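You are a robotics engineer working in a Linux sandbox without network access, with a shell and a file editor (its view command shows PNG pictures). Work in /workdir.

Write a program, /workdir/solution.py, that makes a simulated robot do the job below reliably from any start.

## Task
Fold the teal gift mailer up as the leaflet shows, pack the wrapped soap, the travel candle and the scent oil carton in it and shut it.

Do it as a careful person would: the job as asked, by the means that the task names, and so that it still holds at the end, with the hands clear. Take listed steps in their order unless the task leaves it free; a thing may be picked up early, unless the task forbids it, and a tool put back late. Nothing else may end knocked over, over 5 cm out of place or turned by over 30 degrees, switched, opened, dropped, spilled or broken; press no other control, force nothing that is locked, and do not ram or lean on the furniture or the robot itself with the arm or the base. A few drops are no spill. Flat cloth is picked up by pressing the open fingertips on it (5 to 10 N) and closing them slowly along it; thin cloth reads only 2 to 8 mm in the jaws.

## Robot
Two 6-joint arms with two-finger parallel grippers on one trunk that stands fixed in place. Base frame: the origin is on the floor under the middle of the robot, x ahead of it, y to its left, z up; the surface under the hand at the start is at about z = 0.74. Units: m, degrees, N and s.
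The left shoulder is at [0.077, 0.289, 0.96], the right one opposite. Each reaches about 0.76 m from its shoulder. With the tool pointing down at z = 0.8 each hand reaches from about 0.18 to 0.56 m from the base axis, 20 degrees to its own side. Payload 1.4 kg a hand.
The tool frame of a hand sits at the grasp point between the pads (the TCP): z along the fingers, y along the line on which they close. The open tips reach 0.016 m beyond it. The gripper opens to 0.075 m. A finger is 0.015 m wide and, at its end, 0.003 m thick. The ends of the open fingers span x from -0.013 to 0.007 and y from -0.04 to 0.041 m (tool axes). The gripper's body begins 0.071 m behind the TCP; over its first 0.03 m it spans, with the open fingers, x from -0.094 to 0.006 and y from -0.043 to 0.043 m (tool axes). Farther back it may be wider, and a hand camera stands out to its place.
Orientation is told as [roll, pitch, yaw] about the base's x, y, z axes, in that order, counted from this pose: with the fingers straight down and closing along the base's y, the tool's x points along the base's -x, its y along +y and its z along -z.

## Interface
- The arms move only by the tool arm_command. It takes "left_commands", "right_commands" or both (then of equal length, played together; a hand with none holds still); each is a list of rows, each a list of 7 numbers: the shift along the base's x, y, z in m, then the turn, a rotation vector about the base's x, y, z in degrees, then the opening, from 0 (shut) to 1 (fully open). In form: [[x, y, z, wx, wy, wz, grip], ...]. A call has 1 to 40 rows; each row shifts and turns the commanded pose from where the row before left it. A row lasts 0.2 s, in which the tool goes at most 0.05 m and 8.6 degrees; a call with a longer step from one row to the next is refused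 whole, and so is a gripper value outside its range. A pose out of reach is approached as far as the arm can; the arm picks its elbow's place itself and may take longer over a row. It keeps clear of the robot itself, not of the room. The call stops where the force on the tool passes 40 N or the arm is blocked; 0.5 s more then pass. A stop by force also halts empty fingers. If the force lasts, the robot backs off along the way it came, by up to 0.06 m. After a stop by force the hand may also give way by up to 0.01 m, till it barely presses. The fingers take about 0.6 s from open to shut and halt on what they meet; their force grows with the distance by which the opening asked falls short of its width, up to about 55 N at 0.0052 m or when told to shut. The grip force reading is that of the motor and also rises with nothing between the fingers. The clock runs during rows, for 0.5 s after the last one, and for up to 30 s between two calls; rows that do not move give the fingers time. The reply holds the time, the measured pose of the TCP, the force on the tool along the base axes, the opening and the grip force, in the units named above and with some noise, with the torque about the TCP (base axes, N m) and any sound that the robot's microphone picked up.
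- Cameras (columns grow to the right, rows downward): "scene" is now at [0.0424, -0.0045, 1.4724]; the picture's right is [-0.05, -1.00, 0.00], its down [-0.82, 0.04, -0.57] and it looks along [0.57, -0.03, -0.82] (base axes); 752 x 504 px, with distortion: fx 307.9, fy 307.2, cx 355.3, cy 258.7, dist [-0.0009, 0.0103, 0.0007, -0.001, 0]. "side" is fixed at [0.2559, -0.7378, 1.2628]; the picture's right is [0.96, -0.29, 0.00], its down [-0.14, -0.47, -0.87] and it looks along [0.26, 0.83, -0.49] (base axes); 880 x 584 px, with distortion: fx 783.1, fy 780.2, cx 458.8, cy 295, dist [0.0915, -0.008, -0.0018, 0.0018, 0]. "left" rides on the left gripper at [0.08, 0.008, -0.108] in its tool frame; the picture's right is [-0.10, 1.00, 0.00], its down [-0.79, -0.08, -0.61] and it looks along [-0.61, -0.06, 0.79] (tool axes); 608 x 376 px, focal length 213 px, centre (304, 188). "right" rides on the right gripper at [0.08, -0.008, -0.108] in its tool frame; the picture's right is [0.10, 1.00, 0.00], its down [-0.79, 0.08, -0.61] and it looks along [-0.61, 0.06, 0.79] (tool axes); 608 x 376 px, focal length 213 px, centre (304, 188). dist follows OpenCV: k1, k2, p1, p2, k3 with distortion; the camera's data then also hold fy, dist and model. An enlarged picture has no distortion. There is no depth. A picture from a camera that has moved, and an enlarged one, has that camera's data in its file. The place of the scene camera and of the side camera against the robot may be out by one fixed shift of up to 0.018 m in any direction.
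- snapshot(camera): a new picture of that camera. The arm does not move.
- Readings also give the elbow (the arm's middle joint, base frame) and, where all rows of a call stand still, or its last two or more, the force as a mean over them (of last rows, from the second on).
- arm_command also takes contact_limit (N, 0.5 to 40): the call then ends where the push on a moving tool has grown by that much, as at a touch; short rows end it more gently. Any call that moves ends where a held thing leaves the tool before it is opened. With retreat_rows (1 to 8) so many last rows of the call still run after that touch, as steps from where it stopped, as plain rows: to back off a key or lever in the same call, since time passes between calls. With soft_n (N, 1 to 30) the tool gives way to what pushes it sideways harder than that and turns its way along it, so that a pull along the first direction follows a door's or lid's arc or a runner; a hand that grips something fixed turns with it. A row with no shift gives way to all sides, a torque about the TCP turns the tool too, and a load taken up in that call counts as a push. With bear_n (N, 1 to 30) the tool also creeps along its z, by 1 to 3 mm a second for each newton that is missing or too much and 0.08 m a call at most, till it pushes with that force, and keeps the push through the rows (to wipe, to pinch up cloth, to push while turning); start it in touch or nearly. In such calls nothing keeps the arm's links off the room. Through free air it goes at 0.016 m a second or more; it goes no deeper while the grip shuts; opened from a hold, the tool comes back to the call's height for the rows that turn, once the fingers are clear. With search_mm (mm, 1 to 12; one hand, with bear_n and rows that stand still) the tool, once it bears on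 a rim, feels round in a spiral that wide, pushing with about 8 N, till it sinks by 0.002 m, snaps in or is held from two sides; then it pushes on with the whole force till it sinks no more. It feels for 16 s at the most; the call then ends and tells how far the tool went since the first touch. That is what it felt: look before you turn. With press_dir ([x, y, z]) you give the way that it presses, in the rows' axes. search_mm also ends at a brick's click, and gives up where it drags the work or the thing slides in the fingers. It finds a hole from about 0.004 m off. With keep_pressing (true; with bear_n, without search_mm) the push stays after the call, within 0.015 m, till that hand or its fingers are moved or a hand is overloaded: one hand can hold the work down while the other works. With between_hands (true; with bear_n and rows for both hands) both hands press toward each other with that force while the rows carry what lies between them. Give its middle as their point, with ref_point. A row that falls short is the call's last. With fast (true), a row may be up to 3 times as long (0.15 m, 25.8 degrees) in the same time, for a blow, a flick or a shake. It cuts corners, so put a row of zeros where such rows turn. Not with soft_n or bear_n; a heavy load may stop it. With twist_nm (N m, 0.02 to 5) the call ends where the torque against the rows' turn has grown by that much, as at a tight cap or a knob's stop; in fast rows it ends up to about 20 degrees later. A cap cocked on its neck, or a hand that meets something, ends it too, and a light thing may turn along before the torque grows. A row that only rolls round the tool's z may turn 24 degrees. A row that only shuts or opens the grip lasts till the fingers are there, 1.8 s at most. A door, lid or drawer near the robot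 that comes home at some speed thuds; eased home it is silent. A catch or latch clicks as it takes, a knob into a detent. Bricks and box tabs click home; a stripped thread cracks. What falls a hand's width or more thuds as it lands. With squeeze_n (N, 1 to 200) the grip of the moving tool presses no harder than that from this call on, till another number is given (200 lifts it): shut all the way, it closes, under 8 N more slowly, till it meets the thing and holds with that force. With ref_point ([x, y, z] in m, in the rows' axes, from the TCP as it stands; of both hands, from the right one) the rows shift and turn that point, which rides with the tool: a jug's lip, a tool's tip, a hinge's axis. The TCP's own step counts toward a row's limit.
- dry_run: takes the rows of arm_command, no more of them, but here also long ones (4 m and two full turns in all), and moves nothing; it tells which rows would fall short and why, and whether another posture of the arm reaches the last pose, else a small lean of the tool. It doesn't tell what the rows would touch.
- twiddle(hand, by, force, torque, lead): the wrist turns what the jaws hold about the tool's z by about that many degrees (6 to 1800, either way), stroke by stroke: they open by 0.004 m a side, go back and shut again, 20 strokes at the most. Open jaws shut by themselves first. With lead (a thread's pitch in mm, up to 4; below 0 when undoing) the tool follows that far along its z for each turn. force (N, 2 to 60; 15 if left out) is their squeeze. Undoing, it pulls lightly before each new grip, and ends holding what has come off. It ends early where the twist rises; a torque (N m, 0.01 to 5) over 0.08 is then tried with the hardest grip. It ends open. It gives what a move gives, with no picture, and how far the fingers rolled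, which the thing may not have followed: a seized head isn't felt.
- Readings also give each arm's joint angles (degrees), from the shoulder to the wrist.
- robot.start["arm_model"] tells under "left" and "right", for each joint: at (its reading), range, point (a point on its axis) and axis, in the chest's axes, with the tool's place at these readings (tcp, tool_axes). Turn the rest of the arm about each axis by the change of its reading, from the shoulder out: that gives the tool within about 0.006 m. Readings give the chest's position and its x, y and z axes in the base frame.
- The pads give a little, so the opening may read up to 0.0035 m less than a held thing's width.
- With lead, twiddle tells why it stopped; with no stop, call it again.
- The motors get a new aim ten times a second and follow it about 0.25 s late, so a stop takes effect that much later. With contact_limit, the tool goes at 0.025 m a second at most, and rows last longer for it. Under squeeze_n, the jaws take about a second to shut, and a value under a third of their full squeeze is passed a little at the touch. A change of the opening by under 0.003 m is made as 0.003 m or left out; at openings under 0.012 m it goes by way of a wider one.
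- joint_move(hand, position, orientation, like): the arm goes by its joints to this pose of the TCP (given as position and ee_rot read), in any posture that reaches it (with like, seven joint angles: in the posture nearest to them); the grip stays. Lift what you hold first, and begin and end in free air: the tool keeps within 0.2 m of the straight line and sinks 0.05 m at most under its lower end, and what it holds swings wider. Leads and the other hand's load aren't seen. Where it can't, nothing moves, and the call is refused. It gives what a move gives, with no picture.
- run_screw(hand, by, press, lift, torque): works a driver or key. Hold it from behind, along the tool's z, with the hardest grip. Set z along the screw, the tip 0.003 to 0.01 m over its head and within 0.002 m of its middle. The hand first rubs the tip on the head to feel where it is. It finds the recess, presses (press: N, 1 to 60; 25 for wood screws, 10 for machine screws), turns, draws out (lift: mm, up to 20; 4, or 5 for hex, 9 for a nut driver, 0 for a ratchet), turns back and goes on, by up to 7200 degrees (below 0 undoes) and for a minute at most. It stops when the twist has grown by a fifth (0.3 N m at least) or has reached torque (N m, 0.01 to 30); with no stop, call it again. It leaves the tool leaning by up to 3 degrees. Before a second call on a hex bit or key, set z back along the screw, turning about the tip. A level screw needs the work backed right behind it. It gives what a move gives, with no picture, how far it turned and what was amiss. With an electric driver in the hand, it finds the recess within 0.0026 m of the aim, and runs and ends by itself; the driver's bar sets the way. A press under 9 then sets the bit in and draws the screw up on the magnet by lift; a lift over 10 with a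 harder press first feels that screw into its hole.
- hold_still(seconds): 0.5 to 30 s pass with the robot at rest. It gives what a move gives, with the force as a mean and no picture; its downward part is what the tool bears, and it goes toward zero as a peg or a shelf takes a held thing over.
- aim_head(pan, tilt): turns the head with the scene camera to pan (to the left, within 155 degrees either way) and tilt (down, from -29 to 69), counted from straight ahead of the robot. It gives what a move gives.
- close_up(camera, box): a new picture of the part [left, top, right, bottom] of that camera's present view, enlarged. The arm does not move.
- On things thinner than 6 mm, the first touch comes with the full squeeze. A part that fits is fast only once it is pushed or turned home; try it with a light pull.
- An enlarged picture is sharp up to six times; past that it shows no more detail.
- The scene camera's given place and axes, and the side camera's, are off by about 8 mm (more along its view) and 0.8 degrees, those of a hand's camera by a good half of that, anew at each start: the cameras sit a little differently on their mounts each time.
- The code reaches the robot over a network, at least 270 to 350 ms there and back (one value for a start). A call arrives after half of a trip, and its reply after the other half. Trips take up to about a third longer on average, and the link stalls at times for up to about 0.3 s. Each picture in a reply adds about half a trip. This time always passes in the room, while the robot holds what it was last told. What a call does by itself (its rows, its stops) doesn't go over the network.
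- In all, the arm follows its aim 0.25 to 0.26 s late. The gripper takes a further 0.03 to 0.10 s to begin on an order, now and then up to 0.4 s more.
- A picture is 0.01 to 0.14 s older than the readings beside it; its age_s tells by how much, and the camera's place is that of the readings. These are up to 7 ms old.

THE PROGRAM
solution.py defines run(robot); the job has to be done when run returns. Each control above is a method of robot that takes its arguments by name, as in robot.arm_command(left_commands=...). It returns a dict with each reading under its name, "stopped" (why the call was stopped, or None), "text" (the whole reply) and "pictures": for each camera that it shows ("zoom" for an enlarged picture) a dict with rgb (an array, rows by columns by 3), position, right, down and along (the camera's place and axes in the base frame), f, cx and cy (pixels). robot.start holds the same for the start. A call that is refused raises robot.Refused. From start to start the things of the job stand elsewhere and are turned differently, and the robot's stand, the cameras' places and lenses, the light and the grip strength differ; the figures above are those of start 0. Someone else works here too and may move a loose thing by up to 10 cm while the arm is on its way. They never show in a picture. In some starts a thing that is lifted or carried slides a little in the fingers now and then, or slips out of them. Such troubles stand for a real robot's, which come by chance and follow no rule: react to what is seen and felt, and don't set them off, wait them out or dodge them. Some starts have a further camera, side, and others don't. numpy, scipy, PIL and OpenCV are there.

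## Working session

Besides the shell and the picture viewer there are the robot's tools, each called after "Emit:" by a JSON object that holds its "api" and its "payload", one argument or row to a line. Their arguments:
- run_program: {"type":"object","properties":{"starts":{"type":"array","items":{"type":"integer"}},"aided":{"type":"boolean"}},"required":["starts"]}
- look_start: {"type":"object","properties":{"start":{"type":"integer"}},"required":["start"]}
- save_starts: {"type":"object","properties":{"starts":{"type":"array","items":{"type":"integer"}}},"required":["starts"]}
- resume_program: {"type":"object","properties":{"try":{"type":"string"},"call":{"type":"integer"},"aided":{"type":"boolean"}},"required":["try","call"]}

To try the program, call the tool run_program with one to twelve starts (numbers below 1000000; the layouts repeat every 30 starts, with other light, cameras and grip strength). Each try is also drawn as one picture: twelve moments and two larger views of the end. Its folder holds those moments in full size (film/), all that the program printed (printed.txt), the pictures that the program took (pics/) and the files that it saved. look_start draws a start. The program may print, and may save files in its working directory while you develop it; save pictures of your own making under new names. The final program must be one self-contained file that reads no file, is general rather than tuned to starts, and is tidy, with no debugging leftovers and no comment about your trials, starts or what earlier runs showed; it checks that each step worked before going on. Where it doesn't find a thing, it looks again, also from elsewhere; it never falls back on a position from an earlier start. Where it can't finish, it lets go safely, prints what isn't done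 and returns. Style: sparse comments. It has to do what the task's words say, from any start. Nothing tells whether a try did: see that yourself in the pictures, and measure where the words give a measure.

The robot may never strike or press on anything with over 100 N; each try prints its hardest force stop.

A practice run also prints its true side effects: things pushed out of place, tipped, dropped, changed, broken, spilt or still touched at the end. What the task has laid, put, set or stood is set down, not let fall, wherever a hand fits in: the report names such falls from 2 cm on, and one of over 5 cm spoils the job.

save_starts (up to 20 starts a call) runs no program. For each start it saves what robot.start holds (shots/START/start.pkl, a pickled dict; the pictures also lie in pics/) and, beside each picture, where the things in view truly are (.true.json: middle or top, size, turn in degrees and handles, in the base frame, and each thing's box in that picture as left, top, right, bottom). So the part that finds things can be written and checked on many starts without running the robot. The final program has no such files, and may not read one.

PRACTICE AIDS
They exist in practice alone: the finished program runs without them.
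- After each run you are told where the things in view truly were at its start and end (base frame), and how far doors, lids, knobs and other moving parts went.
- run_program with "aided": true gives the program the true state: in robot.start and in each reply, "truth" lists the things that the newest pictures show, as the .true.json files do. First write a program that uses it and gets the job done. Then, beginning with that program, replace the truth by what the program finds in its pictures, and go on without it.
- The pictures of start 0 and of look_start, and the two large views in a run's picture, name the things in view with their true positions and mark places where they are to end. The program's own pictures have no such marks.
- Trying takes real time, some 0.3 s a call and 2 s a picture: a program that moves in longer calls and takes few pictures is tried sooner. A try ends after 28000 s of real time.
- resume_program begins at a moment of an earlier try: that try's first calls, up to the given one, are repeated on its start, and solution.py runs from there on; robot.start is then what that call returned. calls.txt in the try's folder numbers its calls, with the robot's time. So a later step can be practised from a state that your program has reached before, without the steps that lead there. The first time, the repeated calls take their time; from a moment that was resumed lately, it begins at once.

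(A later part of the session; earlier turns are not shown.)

```bash
cd /workdir && sed -n 1330,1720p solution.py
```

```text
    def square_walls(self):
        """Nudge the front and back wall upright, so that the ears lie under the side walls' tops."""
        m = self.mailer
        self.hold_panel(RIGHT)
        self.reach_behind_lid()
        ways = [self.behind_lid(a, 0, 78) for a in (80, 90, 98, 98, 88, 76, 68)]
        self.hands.move({LEFT: ways + [ways[-1].but(m.way(0, 120, 30))]}, step=15)
        self.hands.move({LEFT: Way(m.at(-110, 200, 130), m.rot @ posture(20, 20, -90))})
        at = self.before_front(m.angles['front'])
        self.hands.move({LEFT: [at(85), at(96, 1), at(96, 1), at(88), at(78, 0, 10)]}, step=8)
        self.lift_off(LEFT, RIGHT, height=50)
        m.angles.update(front=85, back=85)

    def pry_side(self, side, top=35):
        """Lift the free edge of a side panel. Beside a raised lid, the hand has to lean and keep to the front."""
        m, name = self.mailer, ('inner', side)
        edges = ({27: (-10, 208.8), 21: (-27, 211.2), 34: (-10, 208.8), 15: (-32, 211.2)} if m.angles['back'] > 25
                 else {lean: (0, 208.8) for lean in (8, -3, 18, 28, -14)})

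        def margin(option):
            hand, lean = option
            return min(self.hands.arms[hand].margin(pressing(
                m.at(edges[lean][0], y * side, z), m.rot @ turn(PANELS[name].axis, rock) @ posture(lean), 27))
                for y, z, rock in ((178, 9, 0), (174, 20, top)))

        hand, lean = first_fit([(hand, lean) for lean in edges for hand in (side, -side)], margin)
        self.pry(hand, name, edges[lean] * vec(1, side), 60, m.rot @ posture(lean), top)
        m.angles[name] = 12
        self.pried.add(side)

    def rolling(self, side, angle, lean):
        """The finger that rolls a side wall over. The angle is that of the inner wall against the table."""
        m = self.mailer
        outer, top, inner = ((name, side) for name in ('outer', 'top', 'inner'))
        first = m.angles[top] + m.angles[inner]
        wall = np.clip(angle - first - np.interp(angle - first, (0, 30), (0, 15)), m.angles[outer], 90)
        strip = np.clip(angle - wall - m.angles[inner] - 10, m.angles[top], 80)
        shape = m.folded({outer: wall, top: strip, inner: angle - wall - strip})
        reach = np.interp(angle, (min(first, 30), 55), (38, 17))
        rot = m.rot @ posture(np.interp(angle, (55, 110), (15, lean)),
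                              side * np.interp(angle, (55, 110, 170), (45, 25, 0)))
        way = behind(shape, inner, (0, (155.1 + reach) * side), rot)
        push = np.interp(angle, (115, 130), (1.4, 4.6))
        gap = np.interp(angle, (115, 150), (0, 1)) * max(0, 110 - side * m.local(way.tip)[1])
        return way.but(side * gap / 2 * rot[:, 1], gap=gap,
                       force=push * m.way(0, -side * sin(min(angle, 180)), cos(min(angle, 180))))

    def astride(self, side, lean, gap, height, down=0.0, clear=0.0):
        """Open jaws on both sides of a side wall, the outer finger close to it."""
        m = self.mailer
        return Way(m.at(0, side * (94.6 + clear - gap / 2), height), m.rot @ posture(lean), gap, -down * EZ)

    def shearing(self, side, lean, tilt, along=-5.0, height=17.0, squeeze=36.0):
        """Jaws shut on a side wall and tilted toward the box, which drives the inner wall down."""
        m = self.mailer
        rot = m.rot @ turn(EX, side * tilt) @ posture(lean)
        return Way(m.at(along, 85 * side, height) + side * rot[:, 1] * (4.5 * cos(tilt) + 20 * sin(tilt)), rot, 0,
                   -16 * EZ, m.way(side * squeeze * 35 * min(1, tilt / 3), 0, 0))

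    def wall_lean(self, side):
        return self.easiest(side, (27, 33, 39), lambda b: [self.shearing(side, b, tilt) for tilt in (0, 17)])

    def hold_base(self, side):
        """Bear on the base, with the hand leaning between the front wall and the lid."""
        m, out = self.mailer, 40 if self.mailer.stands(side) else 56
        spots = [(m.at(75 * sin(back) / cos(back) - 46, out * side, CARD), m.rot @ posture(back, aside * side))
                 for back, aside in ((23, 15), (19, 17), (15, 20), (32, 20))]
        self.press({side: self.easiest(side, spots, lambda spot: [pressing(*spot, 18)])}, 18)

    def shear_home(self, side, lean, squeeze):
        """With the jaws astride a rolled wall: reach down, pinch it, drive the tabs into their slots and let go."""
        m, hands, down, self.untouched = self.mailer, self.hands, 1.0, False
        for _ in range(7):
            hands.move({side: self.astride(side, lean, 32, 21, down)}, step=6, rest=1)
            high = m.local(hands.tip(side))[2] - 21
            if -5 < high < 4:
                break
            down = down + min(0.25 * high, 2) if high > 0 else min(down, 1) + 0.15 * high
        hands.move({side: [self.astride(side, lean, gap, 21, 1) for gap in (28, 24, 20, 16)]}, step=6)
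        hands.move({side: self.astride(side, lean, 9, 21, 1).but(gap=0)}, squeeze_n=squeeze, rest=5)
        along, _, height = m.local(hands.tip(side))
        if not 6 < hands.gap(side) < 14:
            raise Halted('the side wall is not in the jaws')
        m.angles.update(locked(side))
        if hands.tip(-side)[2] < TABLE + 50:
            self.park(-side)
        for tilt in (0, 9, 14, 18, 22):
            home = hands.clicks >= 2
            hands.move({side: self.shearing(side, lean, tilt, along, height, squeeze)}, step=5, rest=1)
            if home and tilt > 10:
                break
        if not hands.clicks:
            # A wall that has not locked springs against the jaws, and would take the box up with them.
            self.hold_base(-side)
        # Jaws that straighten up while they squeeze would draw the tabs out again.
        for share in (0.65, 0.35, 0.15):
            way = self.shearing(side, lean, tilt, along, height, (share + 0.1) * squeeze)
            hands.move({side: way.but(force=share * way.force)}, step=5, squeeze_n=share * squeeze)
        loose = self.shearing(side, lean, tilt, along, height, 0).but(force=-2 * EZ, gap=16 + tilt)
        hands.move({side: [way.but(force=loose.force, gap=loose.gap), loose]})
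        hands.move({side: [self.astride(side, lean, *step) for step in (
            (36, 30, 0, 6), (44, 60, 0, 12), (60, 125, 0, 15))]}, step=12, squeeze_n=200)

    def roll_over(self, side, lean):
        """Get a fingertip under the pried edge and roll the side panel up and over."""
        m, hands, first = self.mailer, self.hands, self.mailer.rolled(side)
        start = self.rolling(side, first, lean).but(force=0 * EZ)
        if first < 45:
            start.tip = m.at(0, 197 * side, jut(start.rot, -EZ))
            outside = start.but(m.way(0, 22 * side, 0))
            self.travel(side, outside.but(7 * EZ))
            hands.move({side: outside.but(-6 * EZ)}, step=6, rest=1)
            start.tip[2] = outside.tip[2] = min(hands.tip(side)[2], start.tip[2] + 5) + 2.5
            hands.move({side: [outside.but(4 * EZ), outside]}, step=10)
            self.follow(side, [start], 2.5, 0.15, near=7)
        else:
            self.travel(side, start.but(m.way(0, 45 * side, 0)), height=130)
            hands.move({side: start}, step=10)
        self.pried.discard(side)
        hands.move({side: [self.rolling(side, a, lean) for a in np.arange(195, first + 4, -7.8)[::-1]]}, step=15)
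        if m.local(hands.tip(side))[2] < 43:
            raise Halted('the side panel has not come along')

    def roll_again(self, side, lean):
        """Raise a curled side panel that has sprung back with the outer finger, and bend it in with the inner one."""
        m, name = self.mailer, ('outer', side)
        first = m.angles[name]

        def at(wall, tilt, gap, down=0.0, clear=0.0):
            rot = m.rot @ turn(EX, -side * tilt) @ posture(lean * (1 - tilt / 100))
            way = behind(m.folded({name: wall}), name, (0, 136 * side), rot, 2 * (not clear), 0, clear)
            return way.but(-side * gap / 2 * rot[:, 1], gap=gap, force=way.force - down * EZ)

        start = at(first, 47, 75, clear=10)
        self.travel(side, start.but(-60 * start.rot[:, 2]), height=150)
        rising = [at(a, 47, np.interp(a, (60, 90), (75, 62))) for a in np.linspace(first, 90, 5)]
        self.hands.move({side: [start, *rising, at(90, 30, 50, 1), at(90, 15, 42, 3), at(90, 5, 38, 4)]}, step=10)

    def flatten_wing(self, side):
        """Bend a wing back, out of the way of the rising side panel."""
        m, name = self.mailer, ('wing', side)
        rest = max(12, m.angles[name])

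        def at(angle, push=0.0, clear=0.0):
            shape = m.folded({name: angle, 'lid': m.angles['lid'] - 3 * push})
            return behind(shape, name, (168, 116 * side), m.rot @ slant(side, 70, 35), -push, 0, -clear)

        start = at(rest, clear=25)
        self.travel(side, start.but(-40 * start.rot[:, 2]), height=140)
        self.hands.move({side: [start] + [at(a, 2.4) for a in np.linspace(rest, -0.6 * rest - 4, 5)]}, step=10, rest=2)
        away = at(rest / 2, clear=15)
        self.hands.move({side: [away, away.but(-50 * away.rot[:, 2]), away.but(m.way(-40, 100 * side, 25))]}, step=20)
        m.angles[name] = 0

    def roll_side(self, side):
        m, lean = self.mailer, self.wall_lean(side)
        self.attend(side)
        self.hold_base(-side)
        if m.angles['wing', side] > (2 if m.stands(-side) else 25):
            self.flatten_wing(side)
        if m.angles['top', side] + m.angles['inner', side] < 65:
            self.roll_over(side, lean)
            self.hands.move({side: self.astride(side, lean, 36, 44, 2, 8)}, step=5)
        else:
            self.roll_again(side, lean)
        self.hands.move({side: self.astride(side, lean, 33, 33, 2, 1)}, step=5)
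        self.shear_home(side, lean, 36)

    def seat_side(self, side):
        """Another go at the tabs of a wall that stands but has not clicked home."""
        lean = self.wall_lean(side)
        self.attend(side)
        self.travel(side, self.astride(side, lean, 32, 80, 0, 10), height=110)
        self.hands.move({side: self.astride(side, lean, 32, 30, 0, 10)}, step=12)
        self.shear_home(side, lean, 55)


# ---------------------------------------------------------------- packing

BOARD = 9.0


# Ranges of View.tint.
AMBER = (-0.2, 0.3, -3), (0.7, 4, 0.3)
WHITE = (-0.25, -0.42, 0), (-0.05, -0.17, 0.9)
SAGE = (-0.36, -0.28, -0.3), (-0.165, -0.05, 0.6)
PINK = (-0.05, -0.42, -0.4), (0.25, -0.16, 0.6)


class Good:
    """One of the goods: its size and colour, the grip it can take, its place in the box, and where it is now."""

    def __init__(self, name, size, colour, squeeze, slot, leans, label=None):
        self.name, self.size, self.colour = name, vec(*size), colour
        self.squeeze, self.slot, self.leans, self.label = squeeze, slot, leans, label
        self.round = size[0] == size[1]
        self.foot, self.heading, self.doubted = None, 0.0, None

    def __repr__(self):
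        return self.name

    def points(self, along, across, height=0.0):
        """A grid of points on the good, in shares of its size."""
        rot = turn(EZ, self.heading)
        return np.array([self.foot + rot @ (self.size * [x, y, height]) for x in along for y in across])

    def find(self, view, mailer):
        """Take the good's place from its label or its top in a picture; False if neither shows."""
        return (self.label and self.find_face(view, mailer, WHITE, self.label, self.label)
                or self.find_face(view, mailer, self.colour, *self.size[:2]))

    def find_face(self, view, mailer, colour, length, width):
        tint = view.tint()
        mask = cv2.morphologyEx(cv2.inRange(tint, *colour), cv2.MORPH_OPEN, np.ones((2, 2)))

        def measured(patch, floor=TABLE + BOARD):
            outline = view.onto(view.rays(patch[:, 0] - 0.5), floor + self.size[2])[:, :2].astype('float32')
            middle, (a, b), angle = cv2.minAreaRect(outline)
            hollow = max(0, 0.6 - cv2.contourArea(outline) / (a * b + 1))
            misfit = abs(min(a, b) - width) + 0.3 * abs(max(a, b) - length) + 50 * hollow
            return misfit, vec(*middle, floor), angle + 90 * (a < b)

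        patches = cv2.findContours(mask, cv2.RETR_EXTERNAL, cv2.CHAIN_APPROX_NONE)[0]
        patch = min(patches, key=lambda p: measured(p)[0], default=None)
        if patch is None or measured(patch)[0] > 3 + width / 6:
            return False
        _, self.foot, self.heading = measured(patch)
        around = view.project(self.points((-0.7, 0, 0.7), (-1, -0.8, 0.8, 1)))
        if (abs(mailer.local(self.foot)[:2]) < (54, 90)).all():
            _, self.foot, self.heading = measured(patch, TABLE + CARD)
        elif np.mean((sample(tint[..., 0], around) > -0.08) & (sample(tint[..., 1], around) > -0.14)) > 0.7:
            _, self.foot, self.heading = measured(patch, TABLE)
        return True

    def shows_in(self, view):
        """Whether both flanks of the good are where they should be, as the hand over it sees them."""
        low, high = self.colour
        mask = cv2.inRange(view.tint(), (*low[:2], low[2] - 0.15), high) > 0
        flanks = [self.points(np.linspace(-0.25, 0.25, 9), side * np.linspace(0.15, 0.35, 5), not self.round)
                  for side in SIDES]
        return all(sample(mask, view.project(flank), 0).mean() > 0.25 for flank in flanks)

    def grasp(self, foot, heading, lean, tilt=0.0):
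        """Jaws round the good, leaning back along its length and tilted across it."""
        rot = turn(EZ, heading) @ turn(EX, tilt) @ posture(lean)
        low = 4 + jut(rot, -EZ) + abs(rot[2, 1]) * self.size[1] / 2
        return Way(foot + turn(EZ, heading) @ vec(4 if self.round else -8, 0, low), rot)


def make_goods():
    return [Good('travel candle', (50, 50, 24), AMBER, 15, (17, 11.5), (39,), label=30),
            Good('wrapped soap', (72, 48, 21), SAGE, 15, (1, -45.5), (31, 36)),
            Good('scent oil carton', (70, 24, 24), PINK, 7, (1, 55), (31, 36))]


class Packer(Builder):
    def __init__(self, robot):
        super().__init__(robot)
        self.goods = make_goods()

    def packed(self, good):
        return good.foot is not None and (abs(self.mailer.local(good.foot)[:2]) < (45, 80)).all()

    def find_goods(self):
        """Look for the goods on the board's side of the table, then in the box, farther afield and from the hand."""
        def region(xs, ys):
            return self.enlarge([vec(x, y, TABLE) for x in xs for y in ys], 0)

        views = (lambda: region((270, 740), (-400, self.mailer.place[1] + 90)), lambda: self.last_look,
                 lambda: region((150, 850), (-650, 0)), lambda: region((150, 850), (-100, 600)),
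                 lambda: self.hand_view(RIGHT))
        missing = self.goods
        for take in views:
            view = take()
            missing = [good for good in missing if not good.find(view, self.mailer)]
            if not missing:
                return
        raise GiveUp(f'the {missing[0].name} is not to be seen')

    def best_grasp(self, good, foot, options):
        """Of these headings, leans and tilts, the one that takes the good at this place, and its margin."""
        arm, card = self.hands.arms[RIGHT], self.mailer.surface()

        def margin(option):
            way = good.grasp(foot, *option)
            return min(arm.margin(way, card), arm.margin(way.but(50 * EZ), card))

        best = first_fit(options, margin)
        return best, margin(best)

    def bearing(self, good):
        out = good.foot - self.hands.arms[RIGHT].points[0]
        return np.degrees(np.arctan2(out[1], out[0]))

    def any_heading(self, good):
        swings = (0, 30, -30, 60, -60, 90, -90)
        return [(self.bearing(good) + swing, lean, 0) for lean in good.leans for swing in swings]

    def own_heading(self, good, leans, tilts=(0,)):
        return [(wrap(good.heading, 180) + flip, lean, tilt) for tilt in tilts for lean in leans for flip in (0, 180)]

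    def detour(self, start, end):
        """How far out to the right the hand goes between two poses, so that its camera passes the lid."""
        arm, card = self.hands.arms[RIGHT], self.mailer.surface()

        def margin(shift):
            return min(arm.margin(Way(*between((start.tip, start.rot), (end.tip, end.rot), k)).but(shift), card)
                       for k in np.linspace(0, 1, 7))

        return first_fit([self.mailer.way(0, -out, 0) for out in (0, 30, 60, 90, 120)], margin)

    def pull_nearer(self, good):
        """Draw a good that is too far off to be grasped toward the robot, by its far top edge."""
        heading = self.bearing(good)
        if not good.round:
            heading += wrap(good.heading + 90 - heading, 180)
        along = turn(EZ, heading) @ EX
        options = self.any_heading(good) if good.round else self.own_heading(good, good.leans)
        distance = first_fit(range(30, 160, 20), lambda d: self.best_grasp(good, good.foot - d * along, options)[1] - 3)

        def ways(option):
            depth, lean = option
            rot, beyond = turn(EZ, heading) @ posture(lean), (depth * sin(lean) + 9) / cos(lean)
            tip = good.foot + (good.size[1] / 2 + beyond + 5) * along + (good.size[2] - depth) * EZ
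            hook = Way(tip, rot, good.size[0] / 2)
            return [hook.but(-(depth + 18) / cos(lean) * rot[:, 2]), hook, hook.but(-(distance + 6) * along)]

        hooks = [(depth, lean) for depth in (14, 11) for lean in (25, 33, 40, 46, 51)]
        above, hook, end = ways(self.easiest(RIGHT, hooks, ways))
        self.travel(RIGHT, above, height=60)
        self.hands.move({RIGHT: [hook, hook, end, end.but(8 * along), end.but(8 * along + 50 * EZ)]}, step=10)

    def make_reachable(self, good):
        """Turn a good that lies awkwardly with a more upright hand, or else draw it nearer."""
        (wanted, _, _), then = self.best_grasp(good, good.foot, self.any_heading(good))
        (heading, lean, _), now = self.best_grasp(good, good.foot, self.own_heading(good, (20, 8, -4, -12)))
        turned = good.grasp(good.foot, heading + wrap(wanted - heading, 180), lean)
        if min(then, now, self.hands.arms[RIGHT].margin(turned, self.mailer.surface())) < 3:
            return self.pull_nearer(good)
        way = good.grasp(good.foot, heading, lean)
        self.pick(good, way)
        self.hands.move({RIGHT: [way.but(12 * EZ), turned.but(12 * EZ)]}, step=12)
        self.set_down(good, [turned], 60 * EZ)

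    def holds(self, good):
        return abs(self.hands.gap(RIGHT) - good.size[1] + 1) < 5

    def pick(self, good, way, aside=0.0):
        hands = self.hands
        way = way.but(gap=min(FULL_GAP, good.size[1] + 30))
        self.travel(RIGHT, way.but(50 * EZ + aside), height=90)
        hands.move({RIGHT: way.but(50 * EZ)}, step=25, rest=1)
        seen_twice = good.doubted is not None and np.linalg.norm(good.doubted - good.foot) < 4
        if not seen_twice and not good.shows_in(self.hand_view(RIGHT)):
            good.doubted = good.foot
            raise Halted(f'the {good.name} has moved')
        hands.move({RIGHT: way}, step=12, rest=1)
        hands.move({RIGHT: way.but(gap=0)}, squeeze_n=good.squeeze, rest=8)
        if not self.holds(good):
            raise Halted(f'the {good.name} is not in the jaws')
        hands.carrying = True

    def set_down(self, good, path, away):
        hands, gap = self.hands, good.size[1] + 6
        hands.move({RIGHT: path + [path[-1].but(force=-1.5 * EZ)]}, step=8, rest=2)
        high = hands.tip(RIGHT)[2] - path[-1].tip[2]
        if high > 32:
            raise Halted(f'the {good.name} has caught on something')
        way, hands.carrying = Way(*hands.pose(RIGHT)) if high > 10 else path[-1], False
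        hands.move({RIGHT: [way, way.but(gap=gap)]}, rest=3)
        hands.move({RIGHT: [way.but(shift, gap=gap) for shift in (25 * EZ, away)]}, step=15, squeeze_n=200)

    def pack(self, good):
        m, hands = self.mailer, self.hands
        options = self.any_heading(good) if good.round else self.own_heading(good, good.leans, (0, 5, -5, 9, -9))
        grasp, margin = self.best_grasp(good, good.foot, options)
        if margin < 3:
            return self.make_reachable(good)
        way, good.heading = good.grasp(good.foot, *grasp), grasp[0]
        tilt = 0 if good.round else 9 * np.sign(good.slot[1])
        slot, middle = vec(*good.slot, CARD), self.goods[0]
        if self.packed(middle):
            slot[1] += np.clip(m.local(middle.foot)[1] - middle.slot[1], -4, 4)
        goal = self.easiest(RIGHT, [good.grasp(m.at(*slot), m.place[2], lean, tilt) for lean in good.leans],
                            lambda w: [w, w.but(68 * EZ)])
        inward = m.way(-5, -0.8 * tilt, 0)
        beside = goal.but(m.way(-25, -175 - slot[1], 42))
        aside = self.detour(way.but(36 * EZ), beside)
        carry = [way.but(36 * EZ), way.but(36 * EZ + aside), beside.but(aside), beside]
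        self.pick(good, way, aside)
        try:
```

```bash
cd /workdir && sed -n 1720,2045p solution.py
```

```text
        try:
            hands.move({RIGHT: carry}, step=22)
            self.confirm()
            hands.move({RIGHT: [beside.but(26 * EZ), goal.but(68 * EZ + inward)]}, step=22, rest=2)
            hands.trim(RIGHT)
            self.confirm()
            if not self.holds(good):
                raise Halted(f'the {good.name} has slipped')
            self.set_down(good, [goal.but(32 * EZ + inward), goal.but(28 * EZ), goal], m.way(-15, 0, 80))
        except Halted:
            if hands.carrying and self.holds(good):
                here = Way(*hands.pose(RIGHT))
                back = [here.but((goal.tip[2] + 70 - here.tip[2]) * EZ), beside.but(26 * EZ)]
                hands.move({RIGHT: back + carry[::-1]}, step=22)
                self.set_down(good, [way], 60 * EZ)
                hands.move({RIGHT: way.but(60 * EZ + aside, gap=hands.gaps[RIGHT])})
            raise


# ---------------------------------------------------------------- shutting

# How the hand stands (swing toward the robot, rise over the table) at each angle of a wing.
WING_STROKE = [(0, 32, 32), (35, 55, 34), (62, 70, 33), (90, 62, 32), (120, 55, 30), (160, 55, 28)]
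# Tucking in: the angles of the lid and the flap, the hand's lean, the far finger's room, the push along X and down.
TUCKING = [[(42, 76, 25, 13, 0.8, 1.0), (46, 88, 28, 9, 1.8, 1.5), (48, 100, 30, 5, 2.7, 1.9),
            (51, 109, 31, 1, 3.2, 2.2)],
           [(57, 111, 33, 0, 3.3, 2.3), (63, 111, 35, 0, 3.0, 2.3)],
           [(67, 109, 35, 0, 2.7, 2.3), (70, 107, 33, 0, 2.4, 2.3)]]


class Closer(Packer):
    catching = ()  # the wings that may have kept the lid from going down
    lid_down = False  # a fingertip has felt the lid lie on the box
    reach = 36  # how far from its crease the tuck flap is pushed

    def steady_box(self, side, out=88.0, force=21):
        """A fingertip bears on the narrow top of a side wall, out of the lid's way."""
        m, hands, spot = self.mailer, self.hands, vec(-12, out * side, 57)
        rot = self.stance(side, [(back, 35 * side) for back in (28, 22)], spot[:2], force + 2, spot[2])
        aim = way = pressing(m.at(*spot), rot)

        def miss():
            return (hands.tip(side) - way.tip) @ m.rot

        self.travel(side, way.but(10 * EZ))
        path = [aim.but(6 * EZ)]
        for _ in range(8):
            hands.move({side: path + [aim.but(-3 * EZ)]}, step=8, rest=1)
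            if abs(miss()[1]) < 2:
                break
            path = [aim.but(7 * EZ), aim.but(m.way(0, -0.8 * miss()[1], 7))]
            aim = path[1].but(-7 * EZ)
        else:
            raise Halted('the finger does not find the wall')
        hands.move({side: [aim.but(force=-share * force * EZ) for share in (0.35, 0.7, 1)]}, rest=1)
        if np.linalg.norm(miss() / [15, 7, 12]) > 1:
            raise Halted('the finger is not on the wall')
        hands.arms[side].shift = hands.arms[side].shift - 0.85 * (miss()[2] - 1) * EZ
        del hands.goals[side]  # once unloaded it must not bear down again, as it would slip off

    def at_wing(self, side, angle, rest, clear=0.0):
        """A finger behind a wing: at first its side takes the wing's edge, later its tip pushes on."""
        name, (angles, *leans) = ('wing', side), np.array(WING_STROKE).T
        toward, rise = (np.interp(angle, angles, lean) for lean in leans)
        m, overlap = self.mailer, np.interp(angle, (0, 70, 120, 160), (13, 11, 10, 12))
        shape = m.folded({name: angle, 'lid': m.angles['lid'] + np.interp(angle, (0, 70, 100, 160), (0, 2, 0, -8))})
        push = moment(name, angle, rest) / np.interp(angle, (50, 75, 130), (48, 35, 45))
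        slope = np.tan(np.radians(max(0, toward - angle)))
        way = behind(shape, name, (160, (128.3 - overlap) * side), m.rot @ slant(side, toward, rise),
                     push, 0.8 * slope * push, clear + overlap * slope)
        return way.but(force=way.force - 0.3 * push * sin(angle) * EZ)

    def fold_wing(self, side, peak=178):
        m, rest = self.mailer, self.mailer.angles['wing', side]
        self.grip_wall(-side, 14)
        start = self.at_wing(side, rest - 8, rest, clear=10)
        self.travel(side, start.but(m.way(0, 55 * side, 25)), height=130)
        self.hands.move({side: start}, step=20)
        if self.follow(side, [self.at_wing(side, a, rest) for a in np.arange(peak, rest + 5, -20)[::-1]], 2.5) > 16:
            raise Halted('the wing does not go round')
        ways = [self.at_wing(side, angle, 100, clear) for angle, clear in ((150, 0), (125, 0), (100, 3), (80, 10))]
        self.hands.move({side: ways + [ways[-1].but(m.way(-20, 70 * side, 30))]}, step=10)
        self.withdraw(-side)
        m.angles['wing', side], self.catching = 97, [s for s in self.catching if s != side]

    def best_hand(self, asides, ways):
        """The hand, and its lean to its own side, that get through ways(lean) most easily."""
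        def ease(option):
            side, aside = option
            return min(*map(self.hands.arms[side].margin, ways(aside)), 20 - abs(aside) / 6)

        return max(((side, side * aside) for side in SIDES for aside in asides), key=ease)

    def on_tuck(self, lid, angle, aside, gap=0.0, push=0.0, lid_rest=0.0):
        """Jaws astride the tuck flap, come from its free edge."""
        m, side = self.mailer, np.sign(aside)
        axes, shift = m.folded({'lid': lid, 'tuck': angle}).frames()['tuck']
        rot = axes @ turn(EY, 90) @ posture(0, aside, -90 * side)
        return Way(axes @ vec(226.3, 25 * side, CARD / 2) + shift, rot, gap,
                   (push + moment('lid', -lid, -lid_rest)) / 104 * m.way(cos(lid), 0, sin(lid)), m.way(0, -push, 0))

    def fold_tuck(self, peak=126, back=-42):
        """Crease the tuck flap, bending the lid back as far as the wrist needs it."""
        m, hands, lid, rest = self.mailer, self.hands, self.mailer.angles['lid'], self.mailer.angles['tuck']
        side, aside = self.best_hand(
            (30, 42, 54), lambda a: [self.on_tuck(lid, rest, a), self.on_tuck(back, peak, a, push=160)])
        after, lid_after = max(rest, rest_after(peak)), -rest_after(-back)
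        self.steady_box(-side)
        around = self.on_tuck(lid, rest, aside, gap=60, lid_rest=lid)
        self.travel(side, around.but(m.way(0, 85 * side, 5)), height=150)
        hands.move({side: around}, step=15)
        hands.move({side: around.but(gap=0)}, squeeze_n=30, rest=5)
        if not 1 < hands.gap(side) < 6:
            raise Halted('the tuck flap is not in the jaws')
        hands.move({side: [self.on_tuck(b, a, aside, push=moment('tuck', a, rest))
                           for b, a in np.linspace((lid, rest), (back, peak), 7)[1:]]}, step=10, rest=2)
        ways = [self.on_tuck(b, a, aside, 0, moment('tuck', a, after), lid_after)
                for b, a in np.linspace((back, peak), (lid_after, after), 4)]
        hands.move({side: ways}, step=12)
        around = ways[-1].but(gap=40)
        hands.move({side: [around] * 3 + [around.but(m.way(0, 100 * side, 5))]}, step=15, squeeze_n=200)
        self.withdraw(-side)
        m.angles.update(lid=lid_after, tuck=after)

    def fork(self, lean):
        """The left hand's axes with its jaws along X, come from the left."""
        return self.mailer.rot @ turn(EY, -lean) @ posture(0, 42, -90)

    def on_lid(self, lid, force=0.0, lean=-10, gap=42, reach=71):
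        """The far fingertip on the lid."""
        rot = self.fork(lean)
        way = behind(self.mailer.folded({'back': 90, 'lid': lid}), 'lid', (108.7 + reach, -22), rot, force)
        return way.but(-gap / 2 * rot[:, 1], gap=gap, moment=np.cross(gap / 2 * rot[:, 1], way.force))

    def crease_lid(self, peak=60):
        """Bend the lid down a good way. It comes back half of it, and then is springy enough to bear the tucking."""
        m, rest = self.mailer, self.mailer.angles['lid']
        self.steady_box(RIGHT)

        def at(lid, rest=rest):
            return self.on_lid(lid, moment('lid', lid, rest) / 72, lean=6, gap=0, reach=81)

        self.travel(LEFT, at(rest - 16).but(m.way(0, 150, 0)), height=130)
        self.hands.move({LEFT: at(rest - 16)}, step=20)
        if self.follow(LEFT, [at(lid) for lid in np.arange(peak, rest + 4, -14)[::-1]], 3, 0.07) > 16:
            self.catching = SIDES
            raise Halted('the lid does not go down')
        easing = [at(lid, 30) for lid in (48, 36, 24, 12)]
        self.hands.move({LEFT: easing + [at(12).but(70 * EZ, force=0 * EZ)]}, step=15)
        self.withdraw(RIGHT)
        m.angles['lid'] = 33

    def over_corner(self, lid, tuck, lean, room, along=0.0, down=0.0):
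        """The near fingertip on the tuck flap and the far one over the lid."""
        m, rot, reach = self.mailer, self.fork(lean), self.reach
        axes, shift = m.folded({'back': 90, 'lid': lid, 'tuck': tuck}).frames()['tuck']
        gap = min(64, (reach * sin(tuck) + 2) / cos(lid - lean) + room)
        return pressing(axes @ vec(212.3 + reach, -22, 0) + shift, rot).but(
            gap / 2 * rot[:, 1], gap=gap, force=m.way(along, 0, -down))

    def press_home(self):
        m, hands = self.mailer, self.hands
        hands.move({LEFT: [self.on_lid(91, force) for force in (7, 12, 17)]}, step=8, rest=1)
        self.lid_down = hands.tip(LEFT)[2] < self.on_lid(85).tip[2]
        self.lift_off(LEFT, height=70)
        m.angles.update(lid=90, tuck=88)

    def flap_outside(self):
        """Whether the tuck flap hides the cut edge of the front wall from the head's camera."""
        m, view = self.mailer, self.picture_of(self.mailer)
        across = [[m.at(x, y, 55.5) for x in np.arange(-60, -48, 0.4)] for y in range(-68, -44, 2)]
        hidden = sample(view.teal, view.project(np.array(across)), 0).all(1).mean()
        return hidden > 0.5

    def tuck_in(self):
        """Bring the lid down with the tuck flap bent in, so that it passes inside the front wall."""
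        m, hands = self.mailer, self.hands
        lid, rest = m.angles['lid'] + m.angles['back'] - 90, m.angles['tuck']
        self.steady_box(RIGHT, 89.5)
        self.travel(LEFT, self.over_corner(lid, rest, 22, 28).but(14 * EZ), height=180)
        hands.move({LEFT: self.over_corner(lid + 3, rest + 2, 22, 22)}, step=10)
        for stage in TUCKING:
            ways = [self.over_corner(max(step[0], lid + 3), *step[1:]) for step in stage if step[1] > rest + 4]
            lag = self.follow(LEFT, ways, 3, 0.06, near=4)
            if lag > 10 or self.flap_outside():
                way = Way(*hands.pose(LEFT), 66)
                slipped_off = m.local(way.tip)[0] > m.local(ways[-1].tip)[0] + 6
                self.reach = np.clip(self.reach + (-4 if slipped_off else 3), 28, 42)
                hands.move({LEFT: [way.but(m.way(-8, 0, 5))] * 2 + [way.but(m.way(-14, 0, 45))]}, step=8)
                raise Halted('the tuck flap does not go in')
        hands.move({LEFT: self.on_lid(71, 3.5, 14)}, step=8, rest=1)
        self.withdraw(RIGHT)  # its fingertip would bend the wing in
        hands.move({LEFT: self.on_lid(75, 4.5)}, step=8, rest=1)
        self.press_home()

    def press_lid(self):
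        self.travel(LEFT, self.on_lid(80).but(35 * EZ), height=150)
        self.press_home()

    def look_at_lid(self):
        """From above, a shut lid has the outline of a half open one, so the right hand looks at it from aside."""
        m = self.mailer
        poses = [m.rot @ slant(RIGHT, toward, rise) for rise in (26, 34) for toward in (35, 20, 50)]
        self.travel(RIGHT, self.easiest(RIGHT, [Way(m.at(0, 0, 60) - rot @ vec(-20, 0, 210), rot, FULL_GAP)
                                                for rot in poses], lambda way: [way]), height=150)
        view = self.hand_view(RIGHT)
        self.park(RIGHT)
        m.angles['lid'], m.angles['tuck'] = read_lid(m, view)


# ---------------------------------------------------------------- the job

# Places that suit the arms: y, then x and heading.
FOLDING_PLACES = [(90, 413, 5), (150, 415, 7), (200, 408, 11), (240, 397, 14), (280, 388, 18)]
LAST_WALL_PLACES = [(90, 424, 2), (200, 424, 5)]
PACKING_PLACES = [(40, 415, 0), (200, 420, 4)]


class Job(Closer):
    def folding_steps(self):
        m, angles = self.mailer, self.mailer.angles
        for side in (RIGHT, LEFT):
            if m.stands(side) and self.tabs[side] < 2:
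                yield 2, None, self.seat_side, side
        todo = [side for side in (RIGHT, LEFT) if not m.stands(side)]
        if not todo:
            return
        places = FOLDING_PLACES if RIGHT in todo else LAST_WALL_PLACES
        slack = 8 if len(todo) == 2 and angles['back'] > 25 else 1.5
        if (len(todo) == 1 or angles['outer', RIGHT] < 20) and self.route(places, self.room, slack):
            yield 4, None, self.slide, places, self.room
        for side in todo[::-1]:
            if m.rolled(side) < (6 if side in self.pried else 22):
                yield 6, 'a side wall does not come up', self.pry_side, side
        if angles['front'] < (17 if angles['back'] < 25 else 13):
            yield 5, 'the front wall does not come up', self.pry_front
        if angles['back'] < 25:
            yield 4, 'the back wall does not come up', self.raise_back
        for name, fold in (('front', self.fold_front), ('back', self.fold_back)):
            if angles[name] < 68:
                yield 4, f'the {name} wall does not stay up', fold
        for side in todo:
            least = min(angles['front ear', side], angles['back ear', side])
            if least < 82 and angles['outer', side] < 20:
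                most, fault = (2, None) if least > 70 else (5, 'an ear does not stay in')
                yield most, fault, self.fold_ears, side
            if min(angles['front'], angles['back']) < 81 and side == RIGHT:
                yield 2, None, self.square_walls
            yield 5, 'a side wall does not lock', self.roll_side, side

    def packing_steps(self):
        if self.route(PACKING_PLACES, 45):
            yield 2, None, self.slide, PACKING_PLACES, 45
        self.find_goods()
        shoulder = self.hands.arms[RIGHT].points[0]
        for good in sorted(self.goods, key=lambda g: (not g.round, np.linalg.norm(g.foot - shoulder))):
            if not self.packed(good):
                yield 7, f'the {good.name} is not in the box', self.pack, good

    def closing_steps(self):
        angles = self.mailer.angles
        if angles['lid'] > 15:
            self.look_at_lid()
        if angles['lid'] < 12 and self.route(PACKING_PLACES, 45, slack=5):
            yield 3, None, self.slide, PACKING_PLACES, 45
        if angles['tuck'] < 55 and angles['lid'] + angles['tuck'] < 95:
            yield 3, None, self.fold_tuck
        if angles['lid'] < 23:
            for side in (RIGHT, LEFT):
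                if angles['wing', side] < 86 or side in self.catching:
                    yield 5, 'a wing does not stay in' if angles['wing', side] < 75 else None, self.fold_wing, side
            yield 4, None, self.crease_lid
        if angles['lid'] < 61:
            yield 5, 'the lid does not shut', self.tuck_in
        if angles['lid'] < 80 or not self.lid_down:
            yield 3, 'the lid does not stay shut', self.press_lid

    def slide(self, ideal, room):
        route = self.route(ideal, room)
        if any(map(self.mailer.stands, SIDES)):
            self.slide_box(route)
        else:
            self.slide_blank(route)

    def work(self, steps):
        """Do the first step that is wanted and has tries left, look, and go on till none is wanted.
        A step is its number of tries, what is wrong if they fail (None if it can be left), and what to call."""
        tries = Counter()
        for _ in range(80):
            before, self.untouched = self.mailer.folded({}), True
            try:
                for most, fault, action, *args in steps():
                    key = action.__name__, repr(args)
                    if tries[key] < most:
                        break
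                    if fault:
                        raise GiveUp(fault)
                else:
                    return
                tries[key] += 1
                action(*args)
                self.park(*SIDES)
            except Halted:
                self.get_clear()
            self.look(before)
        raise GiveUp('the work does not get on')


def run(robot):
    job = Job(robot)
    left = [('folded', job.folding_steps), ('packed', job.packing_steps), ('shut', job.closing_steps)]
    try:
        job.calibrate()
        job.look(job.mailer)
        while left:
            job.work(left[0][1])
            left.pop(0)
        print('The mailer is folded, packed and shut.')
    except Exception as why:
        job.get_clear()
        print(f"Not done: the mailer is not {', not '.join(name for name, _ in left)} ({why}).")
```

Emit:
{"api": "run_program", "payload": {
  "starts": [231,232,237,238,239,216,224,222,234,226,236,214],
  "aided": false
}}

```text
start 231: the program ran to its end; ended at 997 s after 432 calls; force stops 0; side effects: none; picture: runs/100_start231/film.png
truly, at the start (base frame, m): teal gift mailer middle [0.366, 0.277, 0.741], turned -103.0 degrees; wrapped soap middle [0.323, -0.123, 0.759], turned -90.0 degrees; teal gift mailer inside top [0.37, 0.276, 0.743], turned -103.0 degrees; travel candle middle [0.413, -0.132, 0.761], turned -93.0 degrees; scent oil carton middle [0.498, -0.128, 0.761], turned -98.0 degrees; teal gift mailer right outer wall middle [0.34, 0.159, 0.741], turned to -0.0 degrees (shut 90.0, open 0.0); teal gift mailer right wall top middle [0.333, 0.129, 0.741], turned to 0.0 degrees (shut 90.0, open 0.0); teal gift mailer right front ear middle [0.263, 0.184, 0.741], turned to -0.0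 degrees (shut 90.0, open 0.0); teal gift mailer right back ear middle [0.419, 0.149, 0.741], turned to 0.0 degrees (shut 90.0, open 0.0); teal gift mailer right inner wall middle [0.326, 0.1, 0.741], turned to 0.0 degrees (shut 90.0, open 0.0); teal gift mailer front wall middle [0.287, 0.295, 0.741], turned to 0.0 degrees (shut 90.0, open 0.0); teal gift mailer back wall middle [0.446, 0.259, 0.741], turned to -0.0 degrees (shut 90.0, open 0.0); teal gift mailer right lid wing middle [0.502, 0.142, 0.741], turned to 0.0 degrees (shut 90.0, open 0.0); teal gift mailer lid middle [0.524, 0.242, 0.741], turned to -0.0 degrees (shut 90.0, open 0.0); teal gift mailer left outer wall middle [0.393, 0.395, 0.741], turned to -0.0 degrees (shut 90.0, open 0.0); teal gift mailer left front ear middle [0.313, 0.406, 0.741], turned to -0.0 degrees (shut 90.0, open 0.0)
truly, at the end (base frame, m): teal gift mailer middle [0.416, 0.1, 0.741], turned -88.0 degrees; wrapped soap middle [0.414, 0.059, 0.753], turned -177.0 degrees; teal gift mailer inside top [0.42, 0.1, 0.743], turned -88.0 degrees; travel candle middle [0.43, 0.114, 0.755], turned -113.0 degrees; scent oil carton middle [0.412, 0.156, 0.755], turned -174.0 degrees; teal gift mailer left front ear middle [0.381, 0.188, 0.768], turned to 89.5 degrees (shut 90.0, open 0.0); teal gift mailer left wall top middle [0.412, 0.19, 0.797], turned to 90.3 degrees (shut 90.0, open 0.0); teal gift mailer left outer wall middle [0.412, 0.193, 0.769], turned to 89.5 degrees (shut 90.0, open 0.0); teal gift mailer left inner wall middle [0.412, 0.186, 0.769], turned to 89.0 degrees (shut 90.0, open 0.0); teal gift mailer left lid wing middle [0.413, 0.181, 0.774], turned to 90.8 degrees (shut 90.0, open 0.0); teal gift mailer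 left back ear middle [0.442, 0.191, 0.767], turned to 89.5 degrees (shut 90.0, open 0.0); gift goods board middle [0.413, -0.128, 0.744], turned -93.0 degrees; teal gift mailer front wall middle [0.361, 0.097, 0.769], turned to 89.1 degrees (shut 90.0, open 0.0); teal gift mailer tuck flap middle [0.364, 0.098, 0.768], turned to 88.3 degrees (shut 90.0, open 0.0); teal gift mailer lid middle [0.416, 0.1, 0.794], turned to 91.2 degrees (shut 90.0, open 0.0)
truly, parts that move: teal gift mailer right outer wall turns from 90 (shut) to 0 (open) degrees: -0 at the start, -0.1 to 90.6 on the way, 89.5 at the end; teal gift mailer right wall top turns from 90 (shut) to 0 (open) degrees: 0 at the start, -0.1 to 94.9 on the way, 93.7 at the end; teal gift mailer right front ear turns from 90 (shut) to 0 (open) degrees: -0 at the start, -42.9 to 169.7 on the way, 89.5 at the end; teal gift mailer right back ear turns from 90 (shut) to 0 (open) degrees: 0 at the start, -25.4 to 162.9 on the way, 89.5 at the end; teal gift mailer right inner wall turns from 90 (shut) to 0 (open) degrees: 0 at the start, 0 to 110.6 on the way, 85.6 at the end; teal gift mailer front wall turns from 90 (shut) to 0 (open) degrees: 0 at the start, 0 to 151.7 on the way, 89.1 at the end; teal gift mailer back wall turns from 90 (shut) to 0 (open) degrees: -0 at the start, -0.1 to 148.3 on the way, 91.3 at the end; teal gift mailer right lid wing turns from 90 (shut) to 0 (open) degrees: 0 at the start, 0 to 172 on the way, 90.7 at the end
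The mailer is folded, packed and shut.

start 232: the program ran to its end; ended at 1083 s after 462 calls; force stops 0; side effects: none; picture: runs/100_start232/film.png
truly, at the start (base frame, m): teal gift mailer middle [0.344, 0.07, 0.741], turned -110.0 degrees; wrapped soap middle [0.383, -0.232, 0.759], turned -131.0 degrees; teal gift mailer inside top [0.348, 0.068, 0.743], turned -110.0 degrees; travel candle middle [0.445, -0.297, 0.761], turned -134.0 degrees; scent oil carton middle [0.511, -0.351, 0.761], turned -139.0 degrees; teal gift mailer front wall middle [0.268, 0.097, 0.741], turned to 0.0 degrees (shut 90.0, open 0.0); teal gift mailer right front ear middle [0.23, -0.01, 0.741], turned to -0.0 degrees (shut 90.0, open 0.0); teal gift mailer right outer wall middle [0.303, -0.044, 0.741], turned to -0.0 degrees (shut 90.0, open 0.0); teal gift mailer right wall top middle [0.293, -0.073, 0.741], turned to 0.0 degrees (shut 90.0, open 0.0); teal gift mailer back wall middle [0.421, 0.042, 0.741], turned to -0.0 degrees (shut 90.0, open 0.0); teal gift mailer right inner wall middle [0.282, -0.102, 0.741], turned to 0.0 degrees (shut 90.0, open 0.0); teal gift mailer left front ear middle [0.307, 0.204, 0.741], turned to -0.0 degrees (shut 90.0, open 0.0); teal gift mailer right back ear middle [0.381, -0.064, 0.741], turned to 0.0 degrees (shut 90.0, open 0.0); teal gift mailer left outer wall middle [0.385, 0.183, 0.741], turned to -0.0 degrees (shut 90.0, open 0.0); teal gift mailer left wall top middle [0.396, 0.212, 0.741], turned to 0.0 degrees (shut 90.0, open 0.0); teal gift mailer left back ear middle [0.458, 0.149, 0.741], turned to 0.0 degrees (shut 90.0, open 0.0)
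truly, at the end (base frame, m): teal gift mailer middle [0.429, 0.092, 0.741], turned -88.0 degrees; wrapped soap middle [0.432, 0.047, 0.753], turned -178.0 degrees; teal gift mailer inside top [0.433, 0.092, 0.743], turned -88.0 degrees; travel candle middle [0.449, 0.104, 0.755], turned -129.0 degrees; scent oil carton middle [0.431, 0.146, 0.755], turned -177.0 degrees; gift goods board middle [0.448, -0.294, 0.744], turned -134.0 degrees; teal gift mailer left front ear middle [0.395, 0.181, 0.768], turned to 89.5 degrees (shut 90.0, open 0.0); teal gift mailer left wall top middle [0.426, 0.182, 0.796], turned to 93.3 degrees (shut 90.0, open 0.0); teal gift mailer left outer wall middle [0.426, 0.185, 0.769], turned to 89.5 degrees (shut 90.0, open 0.0); teal gift mailer left inner wall middle [0.426, 0.178, 0.769], turned to 86.0 degrees (shut 90.0, open 0.0); teal gift mailer left lid wing middle [0.427, 0.173, 0.774], turned to 92.3 degrees (shut 90.0, open 0.0); teal gift mailer left back ear middle [0.456, 0.183, 0.767], turned to 89.5 degrees (shut 90.0, open 0.0); teal gift mailer front wall middle [0.375, 0.09, 0.769], turned to 89.1 degrees (shut 90.0, open 0.0); teal gift mailer tuck flap middle [0.378, 0.09, 0.768], turned to 88.3 degrees (shut 90.0, open 0.0); teal gift mailer lid middle [0.43, 0.092, 0.794], turned to 91.2 degrees (shut 90.0, open 0.0)
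truly, parts that move: teal gift mailer front wall turns from 90 (shut) to 0 (open) degrees: 0 at the start, 0 to 149 on the way, 89.1 at the end; teal gift mailer right front ear turns from 90 (shut) to 0 (open) degrees: -0 at the start, -33.9 to 168.7 on the way, 89.5 at the end; teal gift mailer right outer wall turns from 90 (shut) to 0 (open) degrees: -0 at the start, -0.1 to 90.8 on the way, 89.5 at the end; teal gift mailer right wall top turns from 90 (shut) to 0 (open) degrees: 0 at the start, 0 to 95.3 on the way, 86.6 at the end; teal gift mailer back wall turns from 90 (shut) to 0 (open) degrees: -0 at the start, -0 to 148.8 on the way, 91.3 at the end; teal gift mailer right inner wall turns from 90 (shut) to 0 (open) degrees: 0 at the start, 0 to 110.5 on the way, 92.6 at the end; teal gift mailer left front ear turns from 90 (shut) to 0 (open) degrees: -0 at the start, -33.9 to 152.3 on the way, 89.5 at the end; teal gift mailer right back ear turns from 90 (shut) to 0 (open) degrees: 0 at the start, -26.9 to 164.7 on the way, 89.5 at the end
The mailer is folded, packed and shut.

start 237: the program ran to its end; ended at 1043 s after 455 calls; force stops 0; side effects: none; picture: runs/100_start237/film.png
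truly, at the start (base frame, m): teal gift mailer middle [0.414, 0.242, 0.741], turned -69.0 degrees; wrapped soap middle [0.487, -0.105, 0.759], turned -62.0 degrees; teal gift mailer inside top [0.417, 0.243, 0.743], turned -69.0 degrees; travel candle middle [0.57, -0.071, 0.761], turned -65.0 degrees; scent oil carton middle [0.645, -0.029, 0.761], turned -70.0 degrees; teal gift mailer front wall middle [0.338, 0.213, 0.741], turned to 0.0 degrees (shut 90.0, open 0.0); teal gift mailer left front ear middle [0.298, 0.319, 0.741], turned to -0.0 degrees (shut 90.0, open 0.0); teal gift mailer right front ear middle [0.379, 0.107, 0.741], turned to -0.0 degrees (shut 90.0, open 0.0); teal gift mailer left outer wall middle [0.371, 0.355, 0.741], turned to -0.0 degrees (shut 90.0, open 0.0); teal gift mailer right outer wall middle [0.457, 0.129, 0.741], turned to -0.0 degrees (shut 90.0, open 0.0); teal gift mailer left wall top middle [0.36, 0.384, 0.741], turned to 0.0 degrees (shut 90.0, open 0.0); teal gift mailer right wall top middle [0.468, 0.1, 0.741], turned to 0.0 degrees (shut 90.0, open 0.0); teal gift mailer back wall middle [0.49, 0.271, 0.741], turned to -0.0 degrees (shut 90.0, open 0.0); teal gift mailer left inner wall middle [0.349, 0.412, 0.741], turned to 0.0 degrees (shut 90.0, open 0.0); teal gift mailer right inner wall middle [0.479, 0.071, 0.741], turned to 0.0 degrees (shut 90.0, open 0.0); teal gift mailer left back ear middle [0.448, 0.376, 0.741], turned to 0.0 degrees (shut 90.0, open 0.0)
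truly, at the end (base frame, m): teal gift mailer middle [0.416, 0.095, 0.741], turned -89.0 degrees; wrapped soap middle [0.419, 0.05, 0.753], turned -177.0 degrees; teal gift mailer inside top [0.42, 0.095, 0.743], turned -89.0 degrees; travel candle middle [0.432, 0.106, 0.755], turned -89.0 degrees; scent oil carton middle [0.416, 0.149, 0.755], turned -176.0 degrees; teal gift mailer left front ear middle [0.384, 0.184, 0.768], turned to 89.5 degrees (shut 90.0, open 0.0); teal gift mailer left wall top middle [0.414, 0.185, 0.796], turned to 93.1 degrees (shut 90.0, open 0.0); teal gift mailer left outer wall middle [0.414, 0.188, 0.769], turned to 89.5 degrees (shut 90.0, open 0.0); teal gift mailer left inner wall middle [0.414, 0.181, 0.769], turned to 86.2 degrees (shut 90.0, open 0.0); teal gift mailer left lid wing middle [0.415, 0.177, 0.774], turned to 90.1 degrees (shut 90.0, open 0.0); teal gift mailer left back ear middle [0.444, 0.185, 0.767], turned to 89.5 degrees (shut 90.0, open 0.0); teal gift mailer front wall middle [0.362, 0.094, 0.769], turned to 89.1 degrees (shut 90.0, open 0.0); teal gift mailer tuck flap middle [0.365, 0.094, 0.768], turned to 88.3 degrees (shut 90.0, open 0.0); teal gift mailer lid middle [0.417, 0.095, 0.794], turned to 91.2 degrees (shut 90.0, open 0.0); teal gift mailer back wall middle [0.47, 0.096, 0.769], turned to 91.3 degrees (shut 90.0, open 0.0)
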